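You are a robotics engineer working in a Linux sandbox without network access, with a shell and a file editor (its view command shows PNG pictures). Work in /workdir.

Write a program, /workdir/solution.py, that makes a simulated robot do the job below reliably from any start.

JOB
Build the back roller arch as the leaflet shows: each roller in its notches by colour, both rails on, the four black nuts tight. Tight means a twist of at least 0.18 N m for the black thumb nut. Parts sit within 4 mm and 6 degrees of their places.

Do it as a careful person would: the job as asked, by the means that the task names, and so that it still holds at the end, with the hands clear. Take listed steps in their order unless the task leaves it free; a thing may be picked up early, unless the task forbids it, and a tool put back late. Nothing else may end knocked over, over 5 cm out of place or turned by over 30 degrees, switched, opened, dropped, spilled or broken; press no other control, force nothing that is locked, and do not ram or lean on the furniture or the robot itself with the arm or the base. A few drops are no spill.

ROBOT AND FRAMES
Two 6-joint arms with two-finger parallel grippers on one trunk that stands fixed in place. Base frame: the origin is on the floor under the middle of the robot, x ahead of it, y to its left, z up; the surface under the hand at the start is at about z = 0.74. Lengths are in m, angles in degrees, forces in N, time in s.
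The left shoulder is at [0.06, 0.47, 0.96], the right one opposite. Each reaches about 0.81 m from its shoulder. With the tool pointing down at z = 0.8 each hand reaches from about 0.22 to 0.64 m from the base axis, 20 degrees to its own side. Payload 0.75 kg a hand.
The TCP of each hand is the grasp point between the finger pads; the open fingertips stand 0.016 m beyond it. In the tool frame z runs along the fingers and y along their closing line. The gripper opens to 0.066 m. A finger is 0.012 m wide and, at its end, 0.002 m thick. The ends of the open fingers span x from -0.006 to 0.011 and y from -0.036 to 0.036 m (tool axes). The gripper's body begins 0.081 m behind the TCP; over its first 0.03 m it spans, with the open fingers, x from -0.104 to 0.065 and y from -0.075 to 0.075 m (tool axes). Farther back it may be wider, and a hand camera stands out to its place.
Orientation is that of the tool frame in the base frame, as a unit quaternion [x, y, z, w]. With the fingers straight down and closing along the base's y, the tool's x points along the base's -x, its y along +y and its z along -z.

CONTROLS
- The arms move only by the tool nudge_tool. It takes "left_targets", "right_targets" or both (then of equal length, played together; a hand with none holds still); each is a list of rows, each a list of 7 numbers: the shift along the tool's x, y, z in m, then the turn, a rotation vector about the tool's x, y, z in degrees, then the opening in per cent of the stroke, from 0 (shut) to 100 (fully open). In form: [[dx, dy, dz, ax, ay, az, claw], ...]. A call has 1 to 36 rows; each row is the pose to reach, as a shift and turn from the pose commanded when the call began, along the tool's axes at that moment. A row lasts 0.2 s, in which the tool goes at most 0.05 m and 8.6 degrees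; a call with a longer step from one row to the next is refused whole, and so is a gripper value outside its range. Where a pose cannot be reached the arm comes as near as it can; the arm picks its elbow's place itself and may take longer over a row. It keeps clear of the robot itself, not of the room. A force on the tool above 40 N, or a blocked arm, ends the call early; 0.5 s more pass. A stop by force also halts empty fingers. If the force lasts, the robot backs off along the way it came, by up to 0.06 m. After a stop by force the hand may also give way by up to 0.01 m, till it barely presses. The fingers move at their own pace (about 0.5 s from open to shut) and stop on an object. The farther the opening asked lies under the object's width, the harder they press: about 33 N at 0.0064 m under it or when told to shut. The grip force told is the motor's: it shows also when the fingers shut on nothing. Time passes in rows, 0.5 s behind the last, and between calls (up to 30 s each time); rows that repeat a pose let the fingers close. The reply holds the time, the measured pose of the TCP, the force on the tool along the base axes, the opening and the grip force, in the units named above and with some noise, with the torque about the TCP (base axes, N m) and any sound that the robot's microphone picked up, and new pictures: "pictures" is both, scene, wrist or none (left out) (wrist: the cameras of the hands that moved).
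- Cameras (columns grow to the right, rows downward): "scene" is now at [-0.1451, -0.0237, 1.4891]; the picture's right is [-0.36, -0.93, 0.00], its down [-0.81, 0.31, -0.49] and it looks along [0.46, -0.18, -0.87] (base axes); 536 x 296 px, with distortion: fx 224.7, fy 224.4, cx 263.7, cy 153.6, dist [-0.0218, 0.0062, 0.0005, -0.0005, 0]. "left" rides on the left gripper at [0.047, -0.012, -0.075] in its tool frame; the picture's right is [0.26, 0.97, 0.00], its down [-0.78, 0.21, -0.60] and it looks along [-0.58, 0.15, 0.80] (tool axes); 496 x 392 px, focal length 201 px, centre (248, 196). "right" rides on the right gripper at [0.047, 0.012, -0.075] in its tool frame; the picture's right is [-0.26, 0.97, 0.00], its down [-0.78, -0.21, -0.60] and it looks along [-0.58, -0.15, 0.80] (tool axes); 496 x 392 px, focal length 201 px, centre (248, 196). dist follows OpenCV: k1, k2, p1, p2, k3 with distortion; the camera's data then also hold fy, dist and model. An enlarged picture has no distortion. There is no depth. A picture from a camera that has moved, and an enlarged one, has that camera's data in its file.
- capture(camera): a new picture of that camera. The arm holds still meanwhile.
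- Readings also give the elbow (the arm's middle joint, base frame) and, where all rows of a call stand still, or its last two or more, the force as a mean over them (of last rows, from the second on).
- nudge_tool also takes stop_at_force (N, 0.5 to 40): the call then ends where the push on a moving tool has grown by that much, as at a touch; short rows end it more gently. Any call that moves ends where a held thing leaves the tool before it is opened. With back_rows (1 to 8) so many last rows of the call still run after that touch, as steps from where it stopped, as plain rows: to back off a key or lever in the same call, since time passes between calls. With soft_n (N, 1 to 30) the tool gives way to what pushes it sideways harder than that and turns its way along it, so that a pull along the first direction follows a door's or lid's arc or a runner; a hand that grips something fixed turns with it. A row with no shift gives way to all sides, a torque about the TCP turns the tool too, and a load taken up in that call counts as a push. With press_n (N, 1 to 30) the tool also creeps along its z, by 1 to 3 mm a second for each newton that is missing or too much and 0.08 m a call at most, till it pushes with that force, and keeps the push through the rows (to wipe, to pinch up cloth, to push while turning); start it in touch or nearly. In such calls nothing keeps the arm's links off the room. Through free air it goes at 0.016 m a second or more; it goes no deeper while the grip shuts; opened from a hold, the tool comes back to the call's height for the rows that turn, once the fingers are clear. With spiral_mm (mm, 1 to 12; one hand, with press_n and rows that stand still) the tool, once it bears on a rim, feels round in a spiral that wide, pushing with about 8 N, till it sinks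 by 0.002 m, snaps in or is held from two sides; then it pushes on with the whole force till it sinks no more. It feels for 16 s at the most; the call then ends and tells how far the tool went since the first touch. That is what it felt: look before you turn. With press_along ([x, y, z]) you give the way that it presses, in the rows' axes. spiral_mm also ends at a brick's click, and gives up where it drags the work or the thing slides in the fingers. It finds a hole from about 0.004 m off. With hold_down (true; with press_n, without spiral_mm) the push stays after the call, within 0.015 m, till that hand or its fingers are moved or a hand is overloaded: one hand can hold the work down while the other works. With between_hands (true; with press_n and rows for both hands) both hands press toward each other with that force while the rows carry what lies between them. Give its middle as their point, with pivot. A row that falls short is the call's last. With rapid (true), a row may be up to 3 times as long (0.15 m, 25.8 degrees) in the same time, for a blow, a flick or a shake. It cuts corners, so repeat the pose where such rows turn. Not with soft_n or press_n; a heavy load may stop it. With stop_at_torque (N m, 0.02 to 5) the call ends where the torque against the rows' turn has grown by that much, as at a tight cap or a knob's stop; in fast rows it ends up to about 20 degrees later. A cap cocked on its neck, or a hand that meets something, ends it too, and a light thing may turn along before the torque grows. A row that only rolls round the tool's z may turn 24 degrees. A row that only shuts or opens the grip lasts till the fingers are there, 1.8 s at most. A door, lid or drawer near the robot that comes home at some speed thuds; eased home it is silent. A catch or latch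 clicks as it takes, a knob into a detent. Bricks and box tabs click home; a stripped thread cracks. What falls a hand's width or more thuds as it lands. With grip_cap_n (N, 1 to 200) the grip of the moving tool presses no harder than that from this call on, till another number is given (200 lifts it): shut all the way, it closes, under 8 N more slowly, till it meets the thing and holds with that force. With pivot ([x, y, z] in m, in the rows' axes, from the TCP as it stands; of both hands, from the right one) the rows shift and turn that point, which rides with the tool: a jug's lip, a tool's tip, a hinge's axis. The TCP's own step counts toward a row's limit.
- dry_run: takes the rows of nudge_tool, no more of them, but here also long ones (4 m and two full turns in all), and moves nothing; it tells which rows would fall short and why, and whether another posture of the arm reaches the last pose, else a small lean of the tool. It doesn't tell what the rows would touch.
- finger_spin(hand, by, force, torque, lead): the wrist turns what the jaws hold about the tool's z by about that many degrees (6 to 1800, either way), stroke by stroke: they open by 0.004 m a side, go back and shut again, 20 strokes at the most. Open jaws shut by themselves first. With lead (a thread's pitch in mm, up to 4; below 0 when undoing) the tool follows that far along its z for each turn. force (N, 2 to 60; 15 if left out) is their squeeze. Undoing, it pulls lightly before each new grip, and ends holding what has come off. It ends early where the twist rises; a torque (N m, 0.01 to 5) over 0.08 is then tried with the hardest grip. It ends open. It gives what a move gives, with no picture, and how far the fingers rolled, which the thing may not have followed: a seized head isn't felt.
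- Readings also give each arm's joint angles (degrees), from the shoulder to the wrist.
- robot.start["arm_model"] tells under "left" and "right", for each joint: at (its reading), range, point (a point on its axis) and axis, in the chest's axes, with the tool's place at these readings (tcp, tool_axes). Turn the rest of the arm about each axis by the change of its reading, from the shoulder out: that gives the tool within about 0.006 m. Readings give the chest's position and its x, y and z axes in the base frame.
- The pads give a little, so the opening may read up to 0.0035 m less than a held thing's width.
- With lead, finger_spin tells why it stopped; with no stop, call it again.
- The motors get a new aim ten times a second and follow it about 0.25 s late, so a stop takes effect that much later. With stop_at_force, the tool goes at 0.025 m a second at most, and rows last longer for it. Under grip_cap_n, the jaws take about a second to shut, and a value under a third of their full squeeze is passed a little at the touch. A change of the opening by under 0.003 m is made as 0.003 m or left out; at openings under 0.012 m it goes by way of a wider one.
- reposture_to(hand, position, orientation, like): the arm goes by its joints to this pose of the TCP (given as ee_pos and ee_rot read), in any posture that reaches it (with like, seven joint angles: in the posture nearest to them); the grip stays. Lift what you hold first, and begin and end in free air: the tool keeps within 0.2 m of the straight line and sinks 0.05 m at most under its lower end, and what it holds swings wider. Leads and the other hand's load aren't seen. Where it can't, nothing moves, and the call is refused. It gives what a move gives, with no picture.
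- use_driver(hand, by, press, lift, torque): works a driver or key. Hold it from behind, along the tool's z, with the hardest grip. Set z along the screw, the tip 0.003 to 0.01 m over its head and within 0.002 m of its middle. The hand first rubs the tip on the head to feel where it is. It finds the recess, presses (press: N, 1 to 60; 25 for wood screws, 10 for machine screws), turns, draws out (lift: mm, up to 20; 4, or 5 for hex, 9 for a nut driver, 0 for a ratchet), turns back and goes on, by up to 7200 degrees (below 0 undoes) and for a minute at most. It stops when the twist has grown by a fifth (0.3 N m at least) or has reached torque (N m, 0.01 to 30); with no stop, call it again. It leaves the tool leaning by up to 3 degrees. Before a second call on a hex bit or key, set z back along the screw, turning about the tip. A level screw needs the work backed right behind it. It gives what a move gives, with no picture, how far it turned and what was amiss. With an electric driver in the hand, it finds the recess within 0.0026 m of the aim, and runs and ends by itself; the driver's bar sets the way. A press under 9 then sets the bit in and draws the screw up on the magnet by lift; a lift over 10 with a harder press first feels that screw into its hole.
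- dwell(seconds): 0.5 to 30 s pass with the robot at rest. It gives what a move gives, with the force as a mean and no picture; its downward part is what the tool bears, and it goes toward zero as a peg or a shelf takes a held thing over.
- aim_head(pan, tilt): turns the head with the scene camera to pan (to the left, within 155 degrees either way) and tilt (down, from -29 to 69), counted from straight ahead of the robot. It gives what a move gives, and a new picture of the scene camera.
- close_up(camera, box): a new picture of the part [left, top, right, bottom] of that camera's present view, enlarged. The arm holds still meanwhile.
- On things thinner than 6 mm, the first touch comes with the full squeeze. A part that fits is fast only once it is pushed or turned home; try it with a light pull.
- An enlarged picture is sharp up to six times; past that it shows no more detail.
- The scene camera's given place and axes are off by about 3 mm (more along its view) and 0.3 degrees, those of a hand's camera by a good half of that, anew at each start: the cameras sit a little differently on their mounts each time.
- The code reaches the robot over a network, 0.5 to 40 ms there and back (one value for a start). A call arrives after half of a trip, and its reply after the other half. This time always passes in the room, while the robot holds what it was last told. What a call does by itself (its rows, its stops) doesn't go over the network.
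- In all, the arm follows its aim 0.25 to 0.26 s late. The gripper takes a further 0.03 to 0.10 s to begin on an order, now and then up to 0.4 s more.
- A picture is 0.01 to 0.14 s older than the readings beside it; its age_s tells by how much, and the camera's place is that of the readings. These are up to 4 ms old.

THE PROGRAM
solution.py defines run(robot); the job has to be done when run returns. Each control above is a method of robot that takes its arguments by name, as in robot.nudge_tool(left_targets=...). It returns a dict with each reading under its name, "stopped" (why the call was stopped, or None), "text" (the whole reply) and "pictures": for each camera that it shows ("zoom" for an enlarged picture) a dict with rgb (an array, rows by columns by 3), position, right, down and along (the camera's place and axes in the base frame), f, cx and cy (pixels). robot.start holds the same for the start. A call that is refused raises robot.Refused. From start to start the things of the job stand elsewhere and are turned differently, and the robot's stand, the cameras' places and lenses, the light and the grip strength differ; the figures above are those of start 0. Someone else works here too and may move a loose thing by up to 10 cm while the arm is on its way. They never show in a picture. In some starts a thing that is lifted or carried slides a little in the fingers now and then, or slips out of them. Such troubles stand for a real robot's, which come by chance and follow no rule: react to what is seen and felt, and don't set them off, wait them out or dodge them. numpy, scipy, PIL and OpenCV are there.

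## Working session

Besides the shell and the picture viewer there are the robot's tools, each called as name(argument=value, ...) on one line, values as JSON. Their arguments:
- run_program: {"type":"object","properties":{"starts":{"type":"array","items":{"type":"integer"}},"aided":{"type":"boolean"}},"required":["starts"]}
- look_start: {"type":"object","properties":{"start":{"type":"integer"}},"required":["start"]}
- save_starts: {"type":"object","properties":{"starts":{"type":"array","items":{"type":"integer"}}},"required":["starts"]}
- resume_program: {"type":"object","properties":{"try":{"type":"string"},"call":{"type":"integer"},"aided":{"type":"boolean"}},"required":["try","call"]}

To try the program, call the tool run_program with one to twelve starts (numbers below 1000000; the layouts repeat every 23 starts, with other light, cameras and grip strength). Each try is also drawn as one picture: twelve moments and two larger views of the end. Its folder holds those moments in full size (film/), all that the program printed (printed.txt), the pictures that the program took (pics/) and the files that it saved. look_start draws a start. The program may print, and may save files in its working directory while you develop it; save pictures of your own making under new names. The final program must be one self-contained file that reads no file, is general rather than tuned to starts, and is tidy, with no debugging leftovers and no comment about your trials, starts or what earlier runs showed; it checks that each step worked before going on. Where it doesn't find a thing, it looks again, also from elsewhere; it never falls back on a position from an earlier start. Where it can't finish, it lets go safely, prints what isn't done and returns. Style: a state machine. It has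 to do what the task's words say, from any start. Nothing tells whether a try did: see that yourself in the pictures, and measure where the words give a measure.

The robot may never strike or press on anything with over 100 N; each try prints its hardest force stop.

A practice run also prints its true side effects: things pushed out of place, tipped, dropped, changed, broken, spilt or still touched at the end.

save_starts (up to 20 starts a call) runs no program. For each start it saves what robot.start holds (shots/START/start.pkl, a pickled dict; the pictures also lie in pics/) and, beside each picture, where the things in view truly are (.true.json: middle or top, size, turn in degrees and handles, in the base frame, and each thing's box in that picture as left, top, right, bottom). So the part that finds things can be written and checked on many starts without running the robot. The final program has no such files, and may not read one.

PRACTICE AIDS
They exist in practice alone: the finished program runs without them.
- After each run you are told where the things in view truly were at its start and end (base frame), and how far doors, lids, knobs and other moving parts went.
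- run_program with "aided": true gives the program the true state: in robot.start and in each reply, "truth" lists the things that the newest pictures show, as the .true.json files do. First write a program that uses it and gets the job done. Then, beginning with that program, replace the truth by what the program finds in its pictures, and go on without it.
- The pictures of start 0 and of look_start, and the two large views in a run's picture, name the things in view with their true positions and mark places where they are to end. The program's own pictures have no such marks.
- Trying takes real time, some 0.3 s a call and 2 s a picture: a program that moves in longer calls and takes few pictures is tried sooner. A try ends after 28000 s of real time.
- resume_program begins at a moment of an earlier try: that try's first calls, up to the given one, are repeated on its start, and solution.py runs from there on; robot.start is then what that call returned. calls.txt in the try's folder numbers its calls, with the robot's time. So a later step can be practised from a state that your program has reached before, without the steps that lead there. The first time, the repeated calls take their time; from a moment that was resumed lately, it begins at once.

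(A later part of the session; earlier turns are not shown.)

View /workdir/v/a.png

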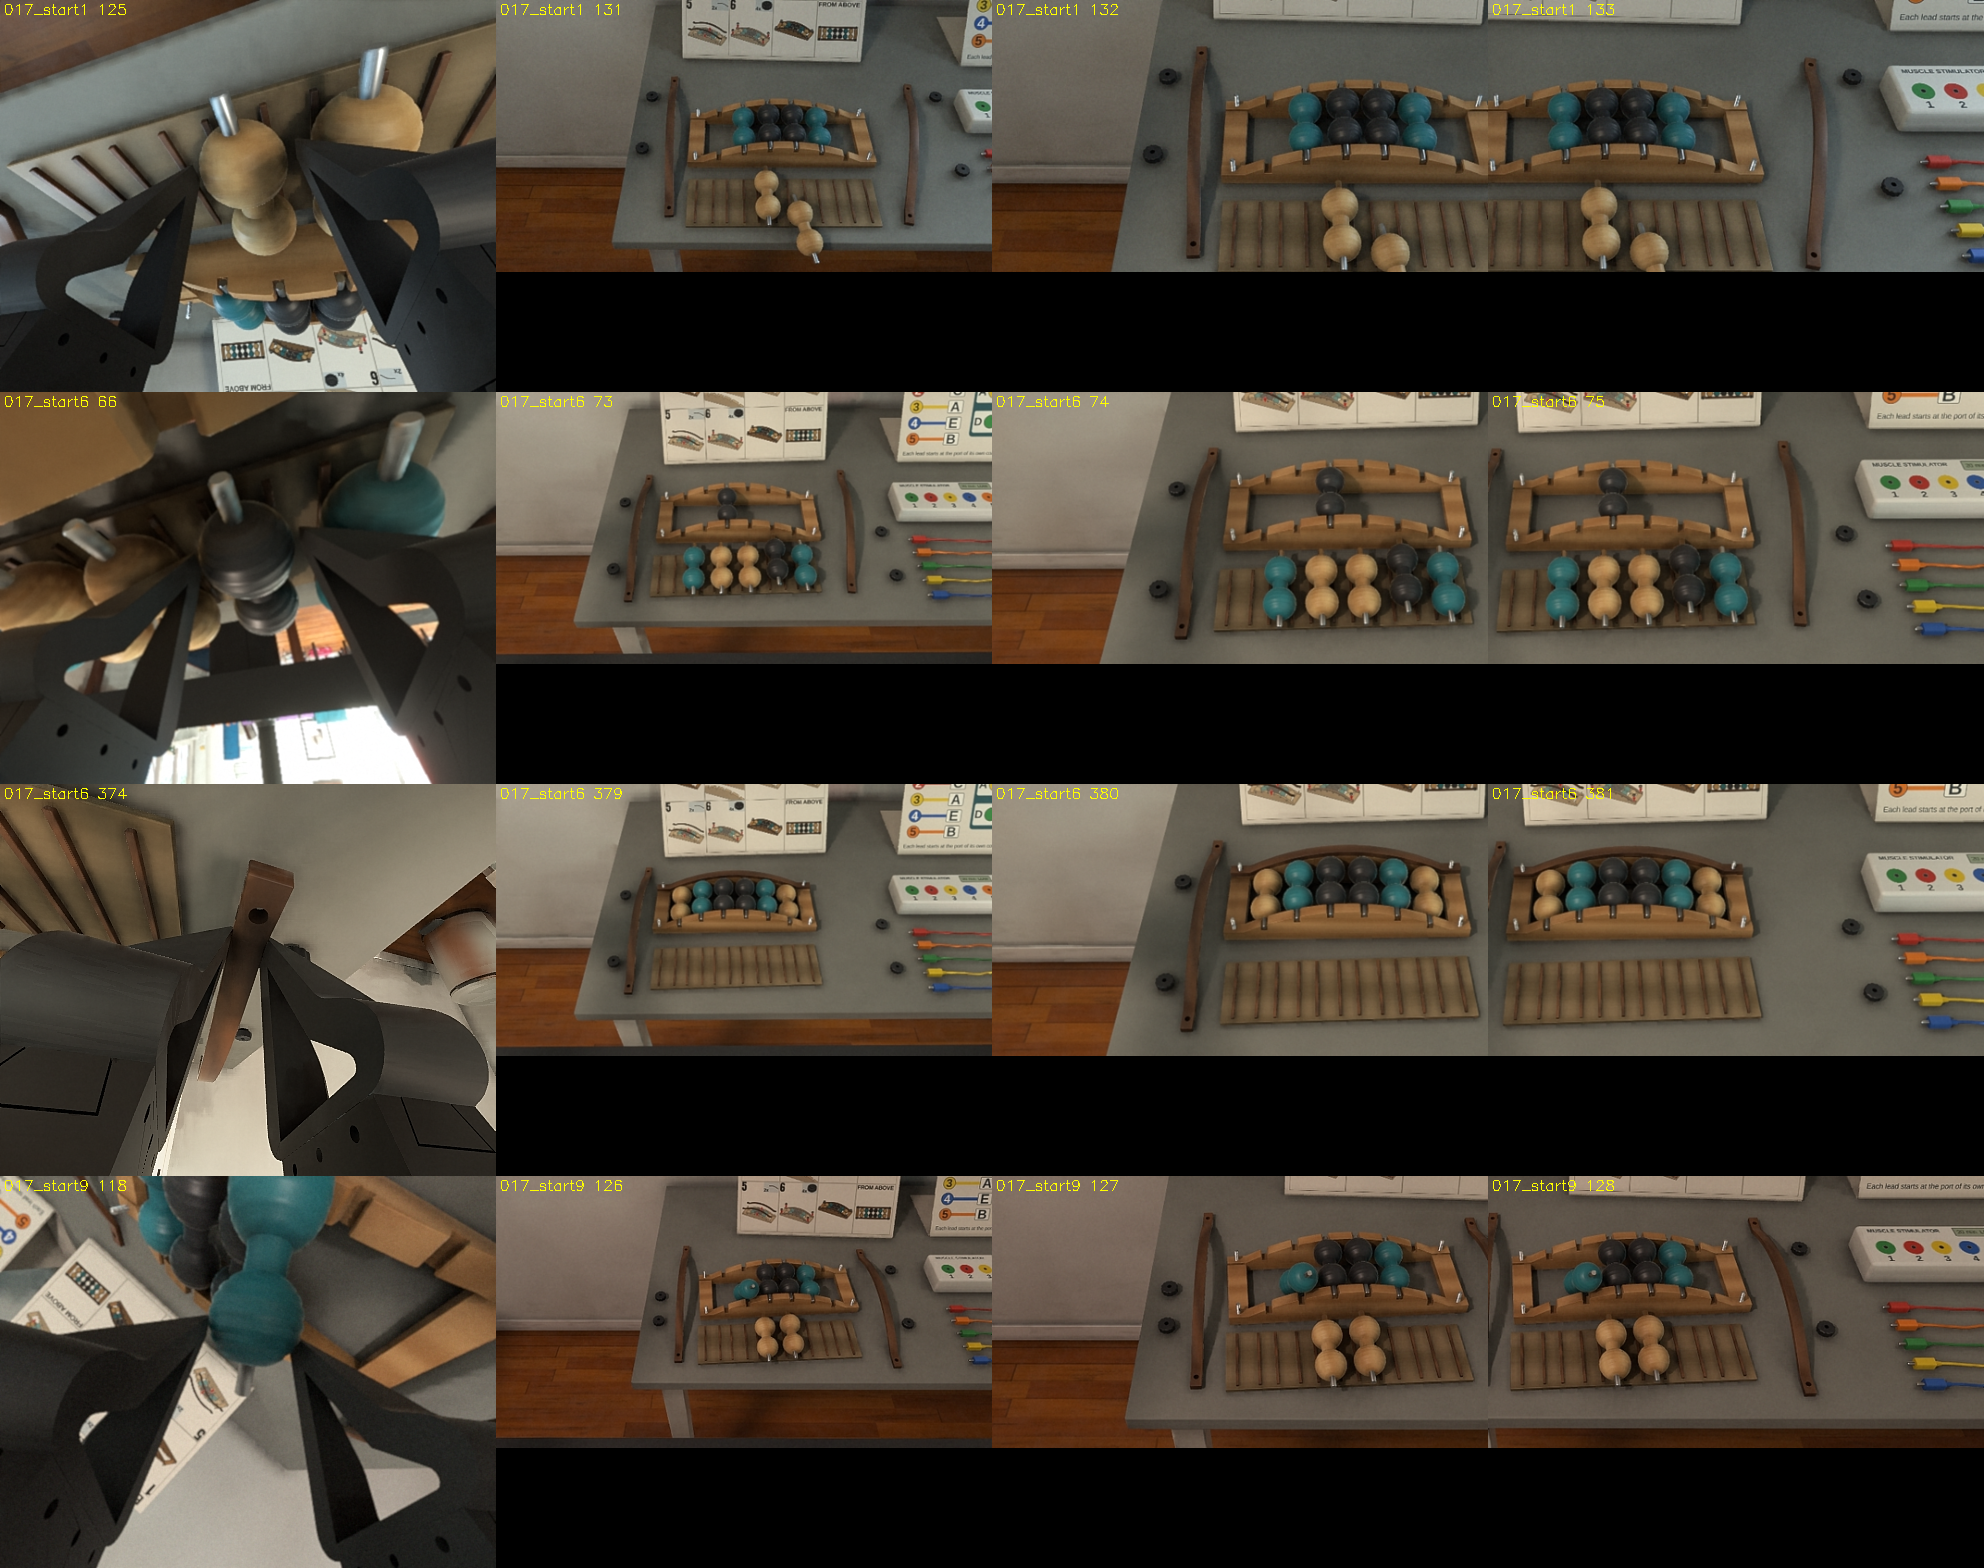

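```bash
cd /workdir/dev; wc -l p*.py devlog.py; cat p1_kin.py p2_shapes.py
```

```text
  175 p1_kin.py
  214 p2_shapes.py
   91 p3_belief.py
  246 p4_vision.py
  189 p5_arm.py
  222 p6_bench.py
  519 p7_skills.py
   80 p8_job.py
   79 devlog.py
 1815 total
"""Builds the back roller arch: six rollers by colour, two keeper rails, four thumb nuts.

Poses are 4x4 matrices in the base frame; lengths are in m and angles in rad.
"""
import itertools

import cv2
import numpy as np
from scipy.spatial import ConvexHull
from scipy.spatial.transform import Rotation

DEG = np.pi / 180
MM = 1e-3
SIDES = {"left": 1.0, "right": -1.0}
TABLE_Z = 0.74


class Trouble(Exception):
    """A step did not work out."""


class Stopped(Trouble):
    """A move ended early."""


# ---------------------------------------------------------------- poses

def rot(vector):
    return cv2.Rodrigues(np.asarray(vector, float))[0]


def rotvec(matrix):
    return Rotation.from_matrix(matrix).as_rotvec()


def pose(position=(0, 0, 0), turn=(0, 0, 0)):
    """A pose from a position and a rotation vector or matrix."""
    out = np.eye(4)
    out[:3, 3] = position
    out[:3, :3] = turn if np.ndim(turn) == 2 else rot(turn)
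    return out


def flat(x, y, yaw, z=TABLE_Z):
    return pose((x, y, z), (0, 0, yaw))


def inv(t):
    return pose(-t[:3, :3].T @ t[:3, 3], t[:3, :3].T)


def apply(t, points):
    return np.asarray(points) @ t[:3, :3].T + t[:3, 3]


def shifted(t, shift):
    """The pose moved along the base axes."""
    return pose(shift) @ t


def raised(t, height):
    return shifted(t, (0, 0, height))


def backed(tool, way):
    return tool @ pose((0, 0, -way))


def turned(t, point, angle):
    """The pose turned about the upright through a point."""
    return pose(point, (0, 0, angle)) @ pose(np.negative(point)) @ t


def twist(t):
    """Shift and rotation vector of a pose, as six numbers."""
    return np.r_[t[:3, 3], rotvec(t[:3, :3])]


def untwist(six):
    return pose(six[:3], six[3:])


def adjoint(t):
    """Takes a small twist in the pose's own axes to the same twist in the base frame."""
    r = t[:3, :3]
    return np.block([[r, np.cross(t[:3, 3], r.T).T], [np.zeros((3, 3)), r]])


def blend(a, b, share):
    return a @ untwist(twist(inv(a) @ b) * share)


def yaw_of(t):
    return np.arctan2(t[1, 0], t[0, 0])


def wrap(angle, period=2 * np.pi):
    return (angle + period / 2) % period - period / 2


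def unit(v):
    v = np.asarray(v, float)
    return v / (np.linalg.norm(v, axis=-1, keepdims=True) + 1e-12)


def apart(a, b):
    return np.linalg.norm(a[:3, 3] - b[:3, 3])


# ---------------------------------------------------------------- kinematics

ELBOW = np.array([0.05955, 0.0, 0.3])
UPPER_ARM, FOREARM, HAND = np.linalg.norm(ELBOW), 0.3, 0.1998
ELBOW_SET = np.arctan2(ELBOW[0], ELBOW[2])
JOINT_LOW = np.array([-170, -100, 24, -110, 12, -170]) * DEG
JOINT_HIGH = np.array([170, 68.5, 165, 110, 118, 170]) * DEG
DOWN = np.diag([-1.0, 1.0, -1.0])


def shoulder(side):
    return np.array([0.06, 0.47 * SIDES[side], 0.96])


def chain(side, q):
    """The tool's pose and the six joints' axes and places at joint angles q."""
    s = -SIDES[side]
    swung = rot((0, 0, s * q[0]))
    upper = swung @ rot((0, q[1], 0))
    fore = upper @ rot((0, q[2], 0))
    rolled = fore @ rot((0, 0, s * q[3]))
    hand = rolled @ rot((0, q[4], 0)) @ rot((0, 0, s * q[5]))
    elbow = shoulder(side) + upper @ ELBOW
    wrist = elbow + FOREARM * fore[:, 2]
    axes = np.array([s * swung[:, 2], swung[:, 1], swung[:, 1], s * fore[:, 2], rolled[:, 1], s * hand[:, 2]])
    places = np.array([shoulder(side), shoulder(side), elbow, wrist, wrist, wrist])
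    return pose(wrist + HAND * hand[:, 2], hand), axes, places


def forward(side, q):
    return chain(side, q)[0]


def inverse(side, tool):
    """Joint angles (elbow up) for a tool pose, or None if the arm is too short."""
    s = -SIDES[side]
    x, y, z = tool[:3, 3] - HAND * tool[:3, 2] - shoulder(side)
    cosine = (x * x + y * y + z * z - UPPER_ARM ** 2 - FOREARM ** 2) / (2 * UPPER_ARM * FOREARM)
    if abs(cosine) >= 1:
        return None
    bend, turn = np.arccos(cosine), np.arctan2(y, x)
    lean = np.arctan2(np.hypot(x, y), z) - np.arctan2(FOREARM * np.sin(bend), UPPER_ARM + FOREARM * cosine)
    m = (rot((0, 0, turn)) @ rot((0, lean + bend, 0))).T @ tool[:3, :3]
    return np.array([s * turn, lean - ELBOW_SET, bend + ELBOW_SET, s * np.arctan2(m[1, 2], m[0, 2]),
                     np.arccos(np.clip(m[2, 2], -1, 1)), s * np.arctan2(m[2, 1], -m[2, 0])])


def levers(side, q):
    """For each joint, the levers of weights at the elbow, the wrist and the TCP."""
    tool, axes, places = chain(side, q)
    arms = np.array([places[2], places[3], tool[:3, 3]])[None] - places[:, None]
    out = (np.cross(arms, (0, 0, -1.0)) * axes[:, None]).sum(-1)
    out[3:, 0] = 0
    return out


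def read_joints(side, reply):
    """The joint angles, made finer than their readings with the places of the elbow and the TCP."""
    q = np.delete(reply[side + "_joint angles"], 2) * DEG
    tool, axes, places = chain(side, q)
    told = Rotation.from_quat(reply[side + "_ee_rot"]).as_matrix()
    at_elbow = np.cross(axes, places[2] - places).T * [1, 1, 0, 0, 0, 0]
    slopes = np.vstack([np.cross(axes, tool[:3, 3] - places).T * 6, at_elbow * 6, axes.T * 0.7, np.eye(6)])
    misses = np.r_[(reply[side + "_ee_pos"] - tool[:3, 3]) * 6, (reply[side + "_elbow"] - places[2]) * 6,
                   rotvec(told @ tool[:3, :3].T) * 0.7, np.zeros(6)]
    return q + np.linalg.lstsq(slopes, misses, rcond=None)[0]
# ---------------------------------------------------------------- shapes of the parts (drawn in mm)

def line(a, b, count):
    """Points along an edge, each followed by its tangent."""
    a, b = np.array(a, float), np.array(b, float)
    share = ((np.arange(count) + 0.5) / count * 0.8 + 0.1)[:, None]
    return np.hstack([a + share * (b - a), np.tile(unit(b - a), (count, 1))])


def ring(centre, axis, radius, count):
    first = unit(np.cross(axis, (0.6, 0.64, 0.48)))
    second = np.cross(unit(axis), first)
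    angle = np.arange(count)[:, None] * 2 * np.pi / count
    return np.hstack([centre + radius * (np.cos(angle) * first + np.sin(angle) * second),
                      np.cos(angle) * second - np.sin(angle) * first])


def flanks(a, b, radius, eye, count):
    """The outline of a rod as seen from the eye."""
    a, b = np.array(a, float), np.array(b, float)
    along = unit(b - a)
    out = eye - a - along * ((eye - a) @ along)
    near = min(radius / (np.linalg.norm(out) + 1e-9), 0.99)
    sides = [radius * (near * unit(out) + k * np.sqrt(1 - near ** 2) * np.cross(along, unit(out))) for k in (1, -1)]
    return np.vstack([line(a + side, b + side, count) for side in sides])


def horizon(centre, radius, eye, count):
    """The outline of a ball as seen from the eye."""
    out = eye - centre
    near = min(radius / np.linalg.norm(out), 0.99)
    return ring(centre + radius * near * unit(out), out, radius * np.sqrt(1 - near ** 2), count)


def fourfold(edges):
    return np.vstack([np.vstack(edges) * [u, v, 1, u, v, 1] for u in (1, -1) for v in (1, -1)])


def solid(points):
    """The convex body round these points, in m."""
    return ConvexHull(np.array(points, float) * MM)


def box(xs, ys, zs):
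    return solid(list(itertools.product(xs, ys, zs)))


def rod(a, b, radius):
    return solid(np.vstack([ring(end, np.subtract(b, a), radius, 10)[:, :3] for end in (a, b)]))


def arc(u):
    """How far the arch stands above its flat ends."""
    rise, half = 41.5, 148.4
    radius = (half ** 2 + rise ** 2) / (2 * rise)
    return np.maximum(0, rise - radius + np.sqrt(radius ** 2 - np.square(u)))


def arc_edge(start, end, v, base, count):
    edge = line((start, v, 0), (end, v, 0), count)
    edge[:, 2] = base + arc(edge[:, 0])
    edge[:, 5] = arc(edge[:, 0] + 0.5) - arc(edge[:, 0] - 0.5)
    return edge


class Shape:
    """Edges to fit, convex solids that hide things, and spots that do and don't show the part's colour."""
    REST_Z = TABLE_Z

    def __init__(self, solids, spots=(), halo=()):
        faces = [np.unique(np.round(body.equations, 6), axis=0) for body in solids]
        self.faces, self.firsts = np.vstack(faces), np.cumsum([0] + [len(some) for some in faces[:-1]])
        self.corners = np.vstack([body.points[body.vertices] for body in solids])
        self.spots, self.halo = np.array(spots) * MM, np.array(halo) * MM

    def hides(self, eye, points, grown):
        """Which of the points (own axes) lie behind or within the solids, grown by so much."""
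        at_eye = self.faces @ np.r_[eye, 1] - grown
        change = (points - eye) @ self.faces[:, :3].T
        crossing = -at_eye / np.where(np.abs(change) < 1e-12, 1e-12, change)
        enters = np.maximum.reduceat(np.where(change < -1e-12, crossing, 0), self.firsts, axis=1)
        leaves = np.minimum.reduceat(np.where(change < -1e-12, 1, crossing), self.firsts, axis=1)
        return (np.maximum(enters, 0) < np.minimum(leaves, 1)).any(1)

    def holds(self, points, grown=0.0):
        """Which of the points (own axes) lie within the solids, grown by so much."""
        heights = points @ self.faces[:, :3].T + self.faces[:, 3]
        return (np.maximum.reduceat(heights, self.firsts, axis=1) < grown).any(1)


class Frame(Shape):
    """x runs along the arch, y across it; the origin is on the table."""
    LENGTH, OUTER, INNER, FOOT, FLAT, BAR, BAR_TOP = 180.0, 64.0, 48.2, 2.8, 20.2, 150.0, 17.0
    NOTCHES, NOTCH_HALF = ((24.0, 49.7), (72.0, 41.1), (120.0, 23.7)), 4.8
    STUD, STUD_RADIUS, STUD_TOP = (165.1, 56.0), 2.9, 41.1

    def __init__(self):
        half, sides = self.NOTCH_HALF, (self.INNER, self.OUTER)
        cuts = [u + k * half for u, _ in self.NOTCHES for k in (-1, 1)]
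        teeth = list(zip([0] + cuts[1::2], cuts[::2] + [148.4])) + [(148.4, self.LENGTH)]
        edges = [arc_edge(a, b, v, self.FLAT, int((b - a) / 6) + 1) for v in sides for a, b in teeth]
        for (u, floor), k in itertools.product(self.NOTCHES, (-half, half)):
            lip = self.FLAT + arc(u + k)
            edges += [line((u + k, v, floor), (u + k, v, lip - 1), 2) for v in sides]
            edges += [line((u + k, self.INNER, lip), (u + k, self.OUTER, lip), 3)]
        edges += [line((u - half, v, floor), (u + half, v, floor), 2) for u, floor in self.NOTCHES for v in sides]
        end = self.LENGTH
        edges += [line((0, self.OUTER, self.FOOT), (end, self.OUTER, self.FOOT), 16),
                  line((0, self.INNER, self.FOOT), (self.BAR, self.INNER, self.FOOT), 12),
                  line((end, self.INNER, self.FLAT), (end, self.OUTER, self.FLAT), 4),
                  line((end, self.OUTER, self.FOOT), (end, self.OUTER, self.FLAT), 4)]
        edges += [line((u, 0, z), (u, self.INNER, z), 7) for u in (self.BAR, end) for z in (self.FOOT, self.BAR_TOP)]
        edges += [ring((*self.STUD, self.STUD_TOP), (0, 0, 1), self.STUD_RADIUS, 10)]
        self.fixed = fourfold(edges)
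        self.studs = [(u * self.STUD[0], v * self.STUD[1]) for u in (1, -1) for v in (1, -1)]
        solids = [rod((*stud, self.FLAT), (*stud, self.STUD_TOP - 0.5), 2.3) for stud in self.studs]
        for k in (1, -1):
            solids += [box((k * self.BAR, k * end), (-self.INNER, self.INNER), (self.FOOT, self.BAR_TOP))]
            for wall in np.outer((1, -1), sides):
                solids += [solid([(k * u, v, z) for u in (a - 1e-3, (a + b) / 2, b) for v in wall
                                  for z in (self.FOOT, self.FLAT + arc(u))]) for a, b in teeth]
                solids += [box((k * (u - half), k * (u + half)), wall, (self.FOOT, floor))
                           for u, floor in self.NOTCHES]
        stations = (-170, -140, -96, -48, 0, 48, 96, 140, 170)
        spots = [(u, v, z) for u in stations for v in (-56, 56) for z in (9, 15 + arc(u))]
        spots += [(u, v, 10) for u in (-165, 165) for v in (-30, 0, 30)]
        halo = [(u, v, z) for u in stations[1::2] for v in (-76, 76) for z in (0, 26 + arc(u))]
        halo += [(u, v, 10) for u in (-192, 192) for v in (-45, -15, 15, 45)]
        super().__init__(solids, spots, halo)

    def edges(self, eye):
        return np.vstack([self.fixed] + [flanks((*stud, self.FLAT), (*stud, self.STUD_TOP - 1), self.STUD_RADIUS, eye, 6)
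                                         for stud in self.studs])


class Roller(Shape):
    """y runs along the axle; the origin is in the waist."""
    BALL, BALL_AT, WAIST, AXLE, END = 21.8, 26.0, 10.0, 3.9, 62.0
    REST_Z = TABLE_Z + 0.026

    def __init__(self):
        slices = np.linspace(-1.25, 1.25, 6)
        ball = np.vstack([ring((0, self.BALL * np.sin(a), 0), (0, 1, 0), self.BALL * np.cos(a), 12)[:, :3]
                          for a in slices])
        solids = [solid(ball + (0, k * self.BALL_AT, 0)) for k in (1, -1)]
        solids += [rod((0, -10, 0), (0, 10, 0), self.WAIST), rod((0, -61, 0), (0, 61, 0), 3.3)]
        spots = [(x, y, 0) for x in (-12, 0, 12) for y in (-36, -26, -16, 16, 26, 36)] + [(0, 0, 3)] * 4
        halo = [(x, y, 0) for x in (-28, 28) for y in (-40, -5, 5, 40)] + [(x, y, 0) for x in (-9, 9) for y in (-62, 62)]
        super().__init__(solids, spots, halo)

    def edges(self, eye):
        edges = [flanks((0, -6, 0), (0, 6, 0), self.WAIST, eye, 4)]
        for k in (1, -1):
            edges += [horizon(np.array([0, k * self.BALL_AT, 0]), self.BALL, eye, 40),
                      flanks((0, k * 47, 0), (0, k * (self.END - 1), 0), self.AXLE, eye, 6),
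                      ring((0, k * self.END, 0), (0, 1, 0), 0.85 * self.AXLE, 8)]
        return np.vstack(edges)


class Rail(Shape):
    """x runs along the rail; the origin is in the plane of the flat ends' undersides."""
    LENGTH, HALF, THICK, HOLE, HOLE_RADIUS = 180.0, 8.0, 8.6, 165.1, 3.7

    def __init__(self):
        end, half = self.LENGTH, self.HALF
        edges = [arc_edge(-18, end + 18, half, z, 36) for z in (0, self.THICK)]
        edges += [line((end, 0, z), (end, half, z), 3) for z in (0, self.THICK)]
        edges += [line((end, half, 0), (end, half, self.THICK), 3)]
        self.fixed = np.vstack([fourfold(edges)] + [ring((k * self.HOLE, 0, self.THICK), (0, 0, 1), self.HOLE_RADIUS, 16)
                                                    for k in (1, -1)])
        joints = np.r_[-end, np.linspace(-148.4, 148.4, 13), end]
        solids = [solid([(u, v, arc(u) + z) for u in ends for v in (-half, half) for z in (0.3, self.THICK)])
                  for ends in zip(joints, joints[1:])]
        stations = np.linspace(-172, 172, 19)
        halo = [(u, v, 4 + arc(u)) for u in stations[::2] for v in (-17, 17)] + [(-190, 0, 4), (190, 0, 4)] * 2
        super().__init__(solids, [(u, v, 5 + arc(u)) for u in stations for v in (-3, 3)], halo)

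    def edges(self, eye):
        return self.fixed


class Nut(Shape):
    """The origin is in the middle of the underside."""
    RADIUS, TOP, KNOB, BORE = 12.5, 14.0, 4.5, 3.2

    def __init__(self):
        spots = np.vstack([ring((0, 0, 9), (0, 0, 1), radius, 8)[:, :3] for radius in (4, 10)])
        halo = ring((0, 0, 8), (0, 0, 1), 24, 16)[:, :3]
        super().__init__([rod((0, 0, self.KNOB), (0, 0, self.TOP), self.RADIUS)], spots, halo)

    def edges(self, eye):
        up = (0, 0, 1)
        return np.vstack([ring((0, 0, self.TOP), up, self.RADIUS, 36), ring((0, 0, self.KNOB), up, self.RADIUS, 36),
                          ring((0, 0, self.TOP), up, self.BORE, 20),
                          flanks((0, 0, self.KNOB), (0, 0, self.TOP), self.RADIUS, eye, 5)])


class Hand(Shape):
    """The fingers at some opening, in the tool's axes; with the gripper's body and wrist for other cameras."""

    def __init__(self, gap, whole=False):
        self.half = half = gap / MM / 2
        finger = np.array([(-2, 0, 17), (12, 0, 17), (-2, 3, 17), (12, 3, 17),
                           (-11, 0, -62), (30, 0, -62), (-11, 36, -62), (30, 36, -62)])
        solids = [solid((finger + (0, half, 0)) * (1, k, 1)) for k in (1, -1)]
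        if whole:
            solids += [box((-105, 75), (-78, 78), (-150, -60)), box((-60, 60), (-60, 60), (-260, -150))]
        super().__init__(solids)


FRAME, ROLLER, RAIL, NUT = Frame(), Roller(), Rail(), Nut()
GRIPPER_BODY = Shape([box((-104, 65), (-75, 75), (-111, -81))])
```

```bash
cd /workdir/dev; cat p3_belief.py p4_vision.py
```

```text
# ---------------------------------------------------------------- what is known of the poses

def spread(shift, turn, about=np.eye(4)):
    """The covariance of a pose, from deviations in mm and degrees (one value or three) in the axes of about."""
    root = adjoint(about) * np.r_[np.broadcast_to(shift, 3) * MM, np.broadcast_to(turn, 3) * DEG]
    return root @ root.T


class Belief:
    """One Kalman filter over the errors of the arms and cameras and the poses of the parts."""

    def __init__(self):
        self.cov = np.zeros((0, 0))
        self.members = []

    def add(self, member, doubt):
        first = len(self.cov)
        self.cov = np.pad(self.cov, (0, len(doubt)))
        self.cov[first:, first:] = doubt
        self.members.append(member)
        return slice(first, len(self.cov))

    def snapshot(self):
        return self.cov.copy(), [member.mean.copy() for member in self.members]

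    def restore(self, snapshot):
        self.cov = snapshot[0].copy()
        for member, mean in zip(self.members, snapshot[1]):
            member.mean = mean.copy()

    def fade(self, slot, kept, doubt):
        """Keeps a share of what is known of a slot and adds fresh doubt."""
        self.cov[slot] *= kept
        self.cov[:, slot] *= kept
        self.cov[slot, slot] += doubt

    def relative(self, a, b):
        """The pose of b as seen from a, and how it hangs on the state."""
        (pose_a, slopes_a), (pose_b, slopes_b) = a.state(), b.state()
        return inv(pose_a) @ pose_b, adjoint(inv(pose_b)) @ (slopes_b - slopes_a)

    def expect(self, a, b):
        mean, slopes = self.relative(a, b)
        return mean, slopes @ self.cov @ slopes.T

    def learn(self, a, b, mean, cov):
        """Takes in a better estimate of the pose of b as seen from a."""
        _, slopes = self.relative(a, b)
        before = slopes @ self.cov @ slopes.T
        gain = np.linalg.solve(before, slopes @ self.cov).T
        self.cov -= gain @ (before - cov) @ gain.T
        self.cov = (self.cov + self.cov.T) / 2
        for _ in range(3):
            step = gain @ twist(inv(self.relative(a, b)[0]) @ mean)
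            for member in self.members:
                member.correct(step[member.slot])


class Body:
    """A pose in doubt that rides on a parent (None for the room)."""

    def __init__(self, belief, doubt, mean=np.eye(4), parent=None):
        self.belief, self.mean, self.parent = belief, mean, parent
        self.slot = belief.add(self, doubt)

    @property
    def pose(self):
        return self.parent.pose @ self.mean if self.parent else self.mean

    def state(self):
        base, slopes = self.parent.state() if self.parent else (np.eye(4), np.zeros((6, len(self.belief.cov))))
        slopes[:, self.slot] = adjoint(base @ self.mean)
        return base @ self.mean, slopes

    def correct(self, step):
        self.mean = self.mean @ untwist(step)

    def put(self, place, doubt, parent=None):
        """Forgets what was known and takes this pose in the base frame instead."""
        self.parent, self.mean = parent, inv(parent.pose) @ place if parent else place
        self.belief.fade(self.slot, 0, doubt)

    def loosen(self, doubt):
        self.belief.fade(self.slot, 1, doubt)


def camera_pose(picture):
    axes = Rotation.from_matrix(np.c_[picture["right"], picture["down"], picture["along"]])
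    return pose(picture["position"], axes.as_matrix())


# ---------------------------------------------------------------- pictures

RANDOM = np.random.default_rng(0)


def ramp(x, low, high):
    return np.clip((x - low) / (high - low), 0, 1)


# How well a pixel fits each colour, from its lightness, warmth and greenness (logarithms, against the table's).
COLOURS = {
    "wood": lambda light, warm, green: ramp(warm, 0.2, 0.4) * ramp(green, -0.025, 0.01),
    "beige": lambda light, warm, green: ramp(warm, 0.15, 0.3) * ramp(green, -0.025, 0.01) * ramp(light, -0.3, 0.1),
    "brown": lambda light, warm, green: ramp(warm, 0.12, 0.3) * ramp(green, 0.005, -0.025),
    "teal": lambda light, warm, green: ramp(warm, -0.3, -0.55),
    "black": lambda light, warm, green: ramp(light, -0.15, -0.5) * ramp(np.abs(warm + 0.08), 0.32, 0.16),
}


class View:
    """A picture without distortion and the camera that took it."""

    def __init__(self, picture, camera, hand=None):
        self.camera, self.hand = camera, hand
        self.f, self.centre = picture["f"], np.array([picture["cx"], picture["cy"]])
        rgb = picture["rgb"].astype(np.float32)
        self.size = np.array(rgb.shape[1::-1])
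        logs = np.log(cv2.GaussianBlur(rgb, (0, 0), 0.8) + 4)
        self.tones = logs @ np.float32([[1 / 3, 1, -0.5], [1 / 3, 0, 1], [1 / 3, -1, -0.5]])
        table = self.table_tone()
        self.tones -= table
        levels = 140 * np.log(cv2.GaussianBlur(rgb, (0, 0), 0.7) / float(np.exp(table[0])) + 0.4)
        grey = levels @ np.float32([0.3, 0.55, 0.15])
        self.layers = np.dstack([grey, 1.4 * (levels[..., 0] - grey), 1.4 * (levels[..., 2] - grey)])

    def project(self, points):
        return points[..., :2] / np.maximum(points[..., 2:], 1e-3) * self.f + self.centre

    def rays(self, pixels):
        return np.c_[(pixels - self.centre) / self.f, np.ones(len(pixels))]

    def on_level(self, pixels, z):
        """Where these pixels' rays meet a level plane."""
        place = self.camera.pose
        rays = self.rays(pixels) @ place[:3, :3].T
        return place[:3, 3] + rays * ((z - place[2, 3]) / np.minimum(rays[:, 2], -1e-6))[:, None]

    def shows(self, points):
        """Which points (camera axes) fall within the picture and clear of the camera's own fingers."""
        pixels = self.project(points)
        shown = (points[:, 2] > 0.02) & (pixels > 3).all(1) & (pixels < self.size - 3).all(1)
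        if self.hand:
            mount = self.camera.mean
            shown &= ~self.hand.hides(mount[:3, 3], apply(mount, points), 0.5 * MM)
        return shown

    def sample(self, image, pixels):
        at = np.clip(pixels, 0, self.size - 1).astype(int)
        return image[..., at[..., 1], at[..., 0]]

    def table_tone(self):
        pixels = RANDOM.random((2500, 2)) * self.size
        hits = self.on_level(pixels, TABLE_Z)
        likely = (np.abs(hits[:, 0] - 0.55) < 0.22) & (np.abs(hits[:, 1]) < 0.5) & self.shows(self.rays(pixels))
        tones = self.sample(self.tones.transpose(2, 0, 1), pixels[likely] if likely.sum() > 50 else pixels).T
        tint = np.abs(tones[:, 1] - 0.12)
        grey = tones[tint <= max(0.12, np.percentile(tint, 30))]
        return np.median(grey[grey[:, 0] >= np.percentile(grey[:, 0], 30)], axis=0)

    def colour(self, name):
        return COLOURS[name](*self.tones.transpose(2, 0, 1))

    def edge_maps(self, colour):
        """For eight directions across an edge, how clear an edge lies near each pixel next to that colour."""
        near = cv2.dilate(self.colour(colour), np.ones((5, 5)))
        across, down = (cv2.Sobel(self.layers, -1, *order) / 8 for order in ((1, 0), (0, 1)))
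        xx, xy, yy = (across ** 2).sum(-1), (across * down).sum(-1), (down ** 2).sum(-1)
        power = [np.sqrt(np.abs(xx * np.cos(a) ** 2 + xy * np.sin(2 * a) + yy * np.sin(a) ** 2))
                 for a in np.arange(8) * np.pi / 8]
        return np.array([cv2.GaussianBlur(np.tanh(np.maximum(power[k] - 1.5 * power[k - 4], 0) / 6) * near, (0, 0), 1.8)
                         for k in range(8)])

    def nearest_edges(self, pixels, normals, sigma):
        """How far along each normal the likeliest edge lies, and how clear it is."""
        reach = int(2.5 * sigma.max()) + 2
        steps = np.arange(-reach, reach + 0.1, 0.5)
        at = pixels[:, None] + normals[:, None] * steps[:, None] - 0.5
        aside = (normals[:, ::-1] * (-1, 1))[:, None]
        profile = sum(cv2.remap(self.layers, np.float32(at + k * aside), None, cv2.INTER_LINEAR,
                                borderMode=cv2.BORDER_REPLICATE) for k in (-1, 0, 1)) / 3
        slope = np.linalg.norm(profile[:, 2:] - profile[:, :-2], axis=-1)
        before, here, after = slope[:, :-2], slope[:, 1:-1], slope[:, 2:]
        score = (here >= before) * (here > after) * np.tanh(here / 10) * np.exp(-0.5 * (steps[2:-2] / sigma[:, None]) ** 2)
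        best = np.arange(len(score)), score.argmax(1)
        a, b, c = before[best], here[best], after[best]
        offsets = steps[2:-2][best[1]] + np.clip(0.25 * (a - c) / np.minimum(a - 2 * b + c, -1e-6), -0.5, 0.5)
        return offsets, ramp(b, 2, 9) * (score[best] > 0.02)


class Fit:
    """Fits a shape's edges to a picture, from a guess of its pose (camera axes) with a covariance."""

    def __init__(self, view, shape, colour, guess, cov, covers):
        self.view, self.guess, self.prior = view, guess, np.linalg.inv(cov)
        self.shape, self.covers = shape, covers
        self.pose, self.cov, self.quality, self.count = guess, cov, 0.0, 0
        self.choose_edges(guess)
        pixels, normals, slopes, _, shown = self.project(guess)
        if shown.sum() < 12:
            return
        doubt = np.percentile(np.sqrt(np.einsum("nij,jk,nik->n", slopes[shown], cov, slopes[shown])), 80)
        starts = [guess]
        if doubt > 3:
            starts += self.likely_starts(colour, pixels[shown], normals[shown], slopes[shown] @ np.linalg.cholesky(cov))
        best = max((self.refine(start, min(doubt, 3.5), 5) for start in starts), key=lambda result: result[0])[1]
        self.choose_edges(best)
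        _, self.pose, self.cov, self.quality, self.count = self.refine(best, 1.2, 3)
        self.tint = self.coloured(colour)

    def uncovered(self, eye, points):
        seen = np.ones(len(points), bool)
        for shape, from_own in self.covers:
            seen[seen] = ~shape.hides(apply(from_own, eye), apply(from_own, points[seen]), 0.6 * MM)
        return seen

    def coloured(self, colour):
        """How well the part's colour shows where it should."""
        spots = apply(self.pose, self.shape.spots[self.uncovered(inv(self.pose)[:3, 3], self.shape.spots)])
        pixels = self.view.project(spots[self.view.shows(spots)])
        fits = COLOURS[colour](*self.view.sample(self.view.tones.transpose(2, 0, 1), pixels))
        return fits.mean() if len(fits) > 3 else 1.0

    def choose_edges(self, place):
        eye = inv(place)[:3, 3]
        edges = self.shape.edges(eye / MM)
        points = edges[:, :3] * MM
        seen = np.abs(self.view.project(apply(place, points)) - self.view.size / 2) < self.view.size / 2 + 25
        edges, points = edges[seen.all(1)], points[seen.all(1)]
        seen = ~self.shape.hides(eye, points, -0.45 * MM)
        seen[seen] = self.uncovered(eye, points[seen])
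        self.points, self.tangents = points[seen], edges[seen, 3:]

    def project(self, place):
        """The edge points' pixels, normals, motions with the pose, and pixels to a m, and which are shown."""
        points = apply(place, self.points)
        scale = self.view.f / np.maximum(points[:, 2], 0.01)
        by_shift = (place[:2, :3] - points[:, :2, None] / np.maximum(points[:, 2:, None], 0.01) * place[2, :3])
        by_shift *= scale[:, None, None]
        slopes = np.concatenate([by_shift, np.cross(self.points[:, None], by_shift)], axis=2)
        normals = unit(np.einsum("nij,nj->ni", by_shift, self.tangents))[:, ::-1] * (-1, 1)
        return self.view.project(points), normals, slopes, scale, self.view.shows(points)

    def likely_starts(self, colour, pixels, normals, slopes):
        """Tries many poses within the doubt against the picture's edges."""
        maps = self.view.edge_maps(colour)
        some = RANDOM.permutation(len(pixels))[:130]
        pixels, slopes = pixels[some], slopes[some].reshape(-1, 6)
        ways = np.round(np.arctan2(normals[some, 1], normals[some, 0]) / np.pi * 8).astype(int) % 8

        def score(trials):
            at = np.clip(pixels + (trials @ slopes.T).reshape(len(trials), -1, 2), 0, self.view.size - 1).astype(int)
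            return maps[ways, at[..., 1], at[..., 0]].mean(1) * np.exp(-0.012 * (trials ** 2).sum(1))

        trials = RANDOM.normal(size=(4000, 6)) * 1.3
        trials = trials[np.argsort(-score(trials))[:60]]
        fine = np.linalg.cholesky(np.linalg.inv(slopes.T @ slopes / len(pixels) / 2.5 ** 2 + 4 * np.eye(6)))
        trials, scores = climb(trials, score, fine, 10)
        kept = distinct(trials, scores, lambda a, b: np.sqrt(np.mean((slopes @ (a - b)) ** 2)) > 2.5, 3)
        return [self.guess @ untwist(np.linalg.cholesky(np.linalg.inv(self.prior)) @ trial) for trial in kept]

    def refine(self, place, doubt, rounds):
        for done in range(rounds):
            pixels, normals, slopes, scale, shown = self.project(place)
            if shown.sum() < 12:
                return 0.0, place, self.cov, 0.0, 0
            pixels, normals, slopes, scale = pixels[shown], normals[shown], slopes[shown], scale[shown]
            noise = np.hypot(0.45, 0.2 * MM * scale)
            sigma = np.hypot(1.6 * noise, doubt * 0.6 ** done)
            offsets, clear = self.view.nearest_edges(pixels, normals, sigma)
            slopes = np.einsum("ni,nij->nj", normals, slopes)
            strayed, step = twist(inv(self.guess) @ place), np.zeros(6)
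            for inner in range(4):
                misses = offsets - slopes @ step
                weights = clear / (1 + (misses / sigma * (1 + 0.4 * inner)) ** 2) / noise ** 2 * min(1, 60 / len(clear))
                information = slopes.T @ (slopes * weights[:, None]) + self.prior
                step = np.linalg.solve(information, slopes.T @ (weights * offsets) - self.prior @ strayed)
            place = place @ untwist(step)
        quality = np.mean(clear * np.exp(-0.5 * ((offsets - slopes @ step) / (1.6 * noise)) ** 2))
        merit = quality * np.exp(-0.008 * (strayed + step) @ self.prior @ (strayed + step))
        return merit, place, np.linalg.inv(information), quality, len(clear)


def climb(trials, score, steps, rounds):
    """Improves each trial by random steps that shrink."""
    scores = score(trials)
    for done in range(rounds):
        moved = trials + RANDOM.normal(size=(6,) + trials.shape) @ steps.T * 0.87 ** done
        pool = np.concatenate([trials[None], moved])
        marks = np.vstack([scores, score(moved.reshape(-1, trials.shape[1])).reshape(6, -1)])
        best = marks.argmax(0), np.arange(len(trials))
        trials, scores = pool[best], marks[best]
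    return trials, scores


def distinct(trials, scores, differ, count):
    kept = []
    for trial in trials[np.argsort(-scores)]:
        if len(kept) < count and all(differ(trial, other) for other in kept):
            kept.append(trial)
    return kept


def hunt(view, shape, colour, count):
    """Poses on the table at which the picture has the colour in that shape, the likeliest first."""
    fits = view.colour(colour)
    pixels = np.argwhere(fits > 0.6)[:, ::-1] + 0.5
    hits = view.on_level(pixels, shape.REST_Z + 0.01)
    pixels = pixels[(np.abs(hits[:, 0] - 0.55) < 0.3) & (np.abs(hits[:, 1]) < 0.6) & view.shows(view.rays(pixels))]
    if len(pixels) < 10:
        return []
    spots = shape.spots[RANDOM.integers(len(shape.spots), size=9000)]
    hits = view.on_level(pixels[RANDOM.integers(len(pixels), size=len(spots))], shape.REST_Z + spots[:, 2])
    yaws = RANDOM.random(len(spots)) * np.pi
    middles = hits[:, 0] + 1j * hits[:, 1] - (spots[:, 0] + 1j * spots[:, 1]) * np.exp(1j * yaws)
    to_camera, smooth = inv(view.camera.pose), cv2.GaussianBlur(fits, (0, 0), 1)

    def shown(points, trials):
        level = trials[:, :1] + 1j * trials[:, 1:2] + (points[:, 0] + 1j * points[:, 1]) * np.exp(1j * trials[:, 2:])
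        placed = np.dstack([level.real, level.imag, np.broadcast_to(shape.REST_Z + points[:, 2], level.shape)])
        at = view.project(apply(to_camera, placed))
        return np.where(((at > 0) & (at < view.size)).all(-1), view.sample(smooth, at), 0.4).mean(1)

    def score(trials):
        return shown(shape.spots, trials) - 0.7 * shown(shape.halo, trials)

    trials = np.c_[middles.real, middles.imag, yaws]
    size = np.linalg.norm(shape.spots[:, :2], axis=1).max()
    trials, scores = climb(trials[np.argsort(-score(trials))[:400]], score, np.diag([0.004, 0.004, 0.005 / size]), 12)
    round_shape = size < 0.02

    def differ(a, b):
        return np.hypot(*(a - b)[:2]) > 0.02 or not round_shape and abs(wrap(a[2] - b[2], np.pi)) > 25 * DEG

    return [flat(*trial, shape.REST_Z) for trial in distinct(trials[scores > 0.4], scores[scores > 0.4], differ, count)]
```

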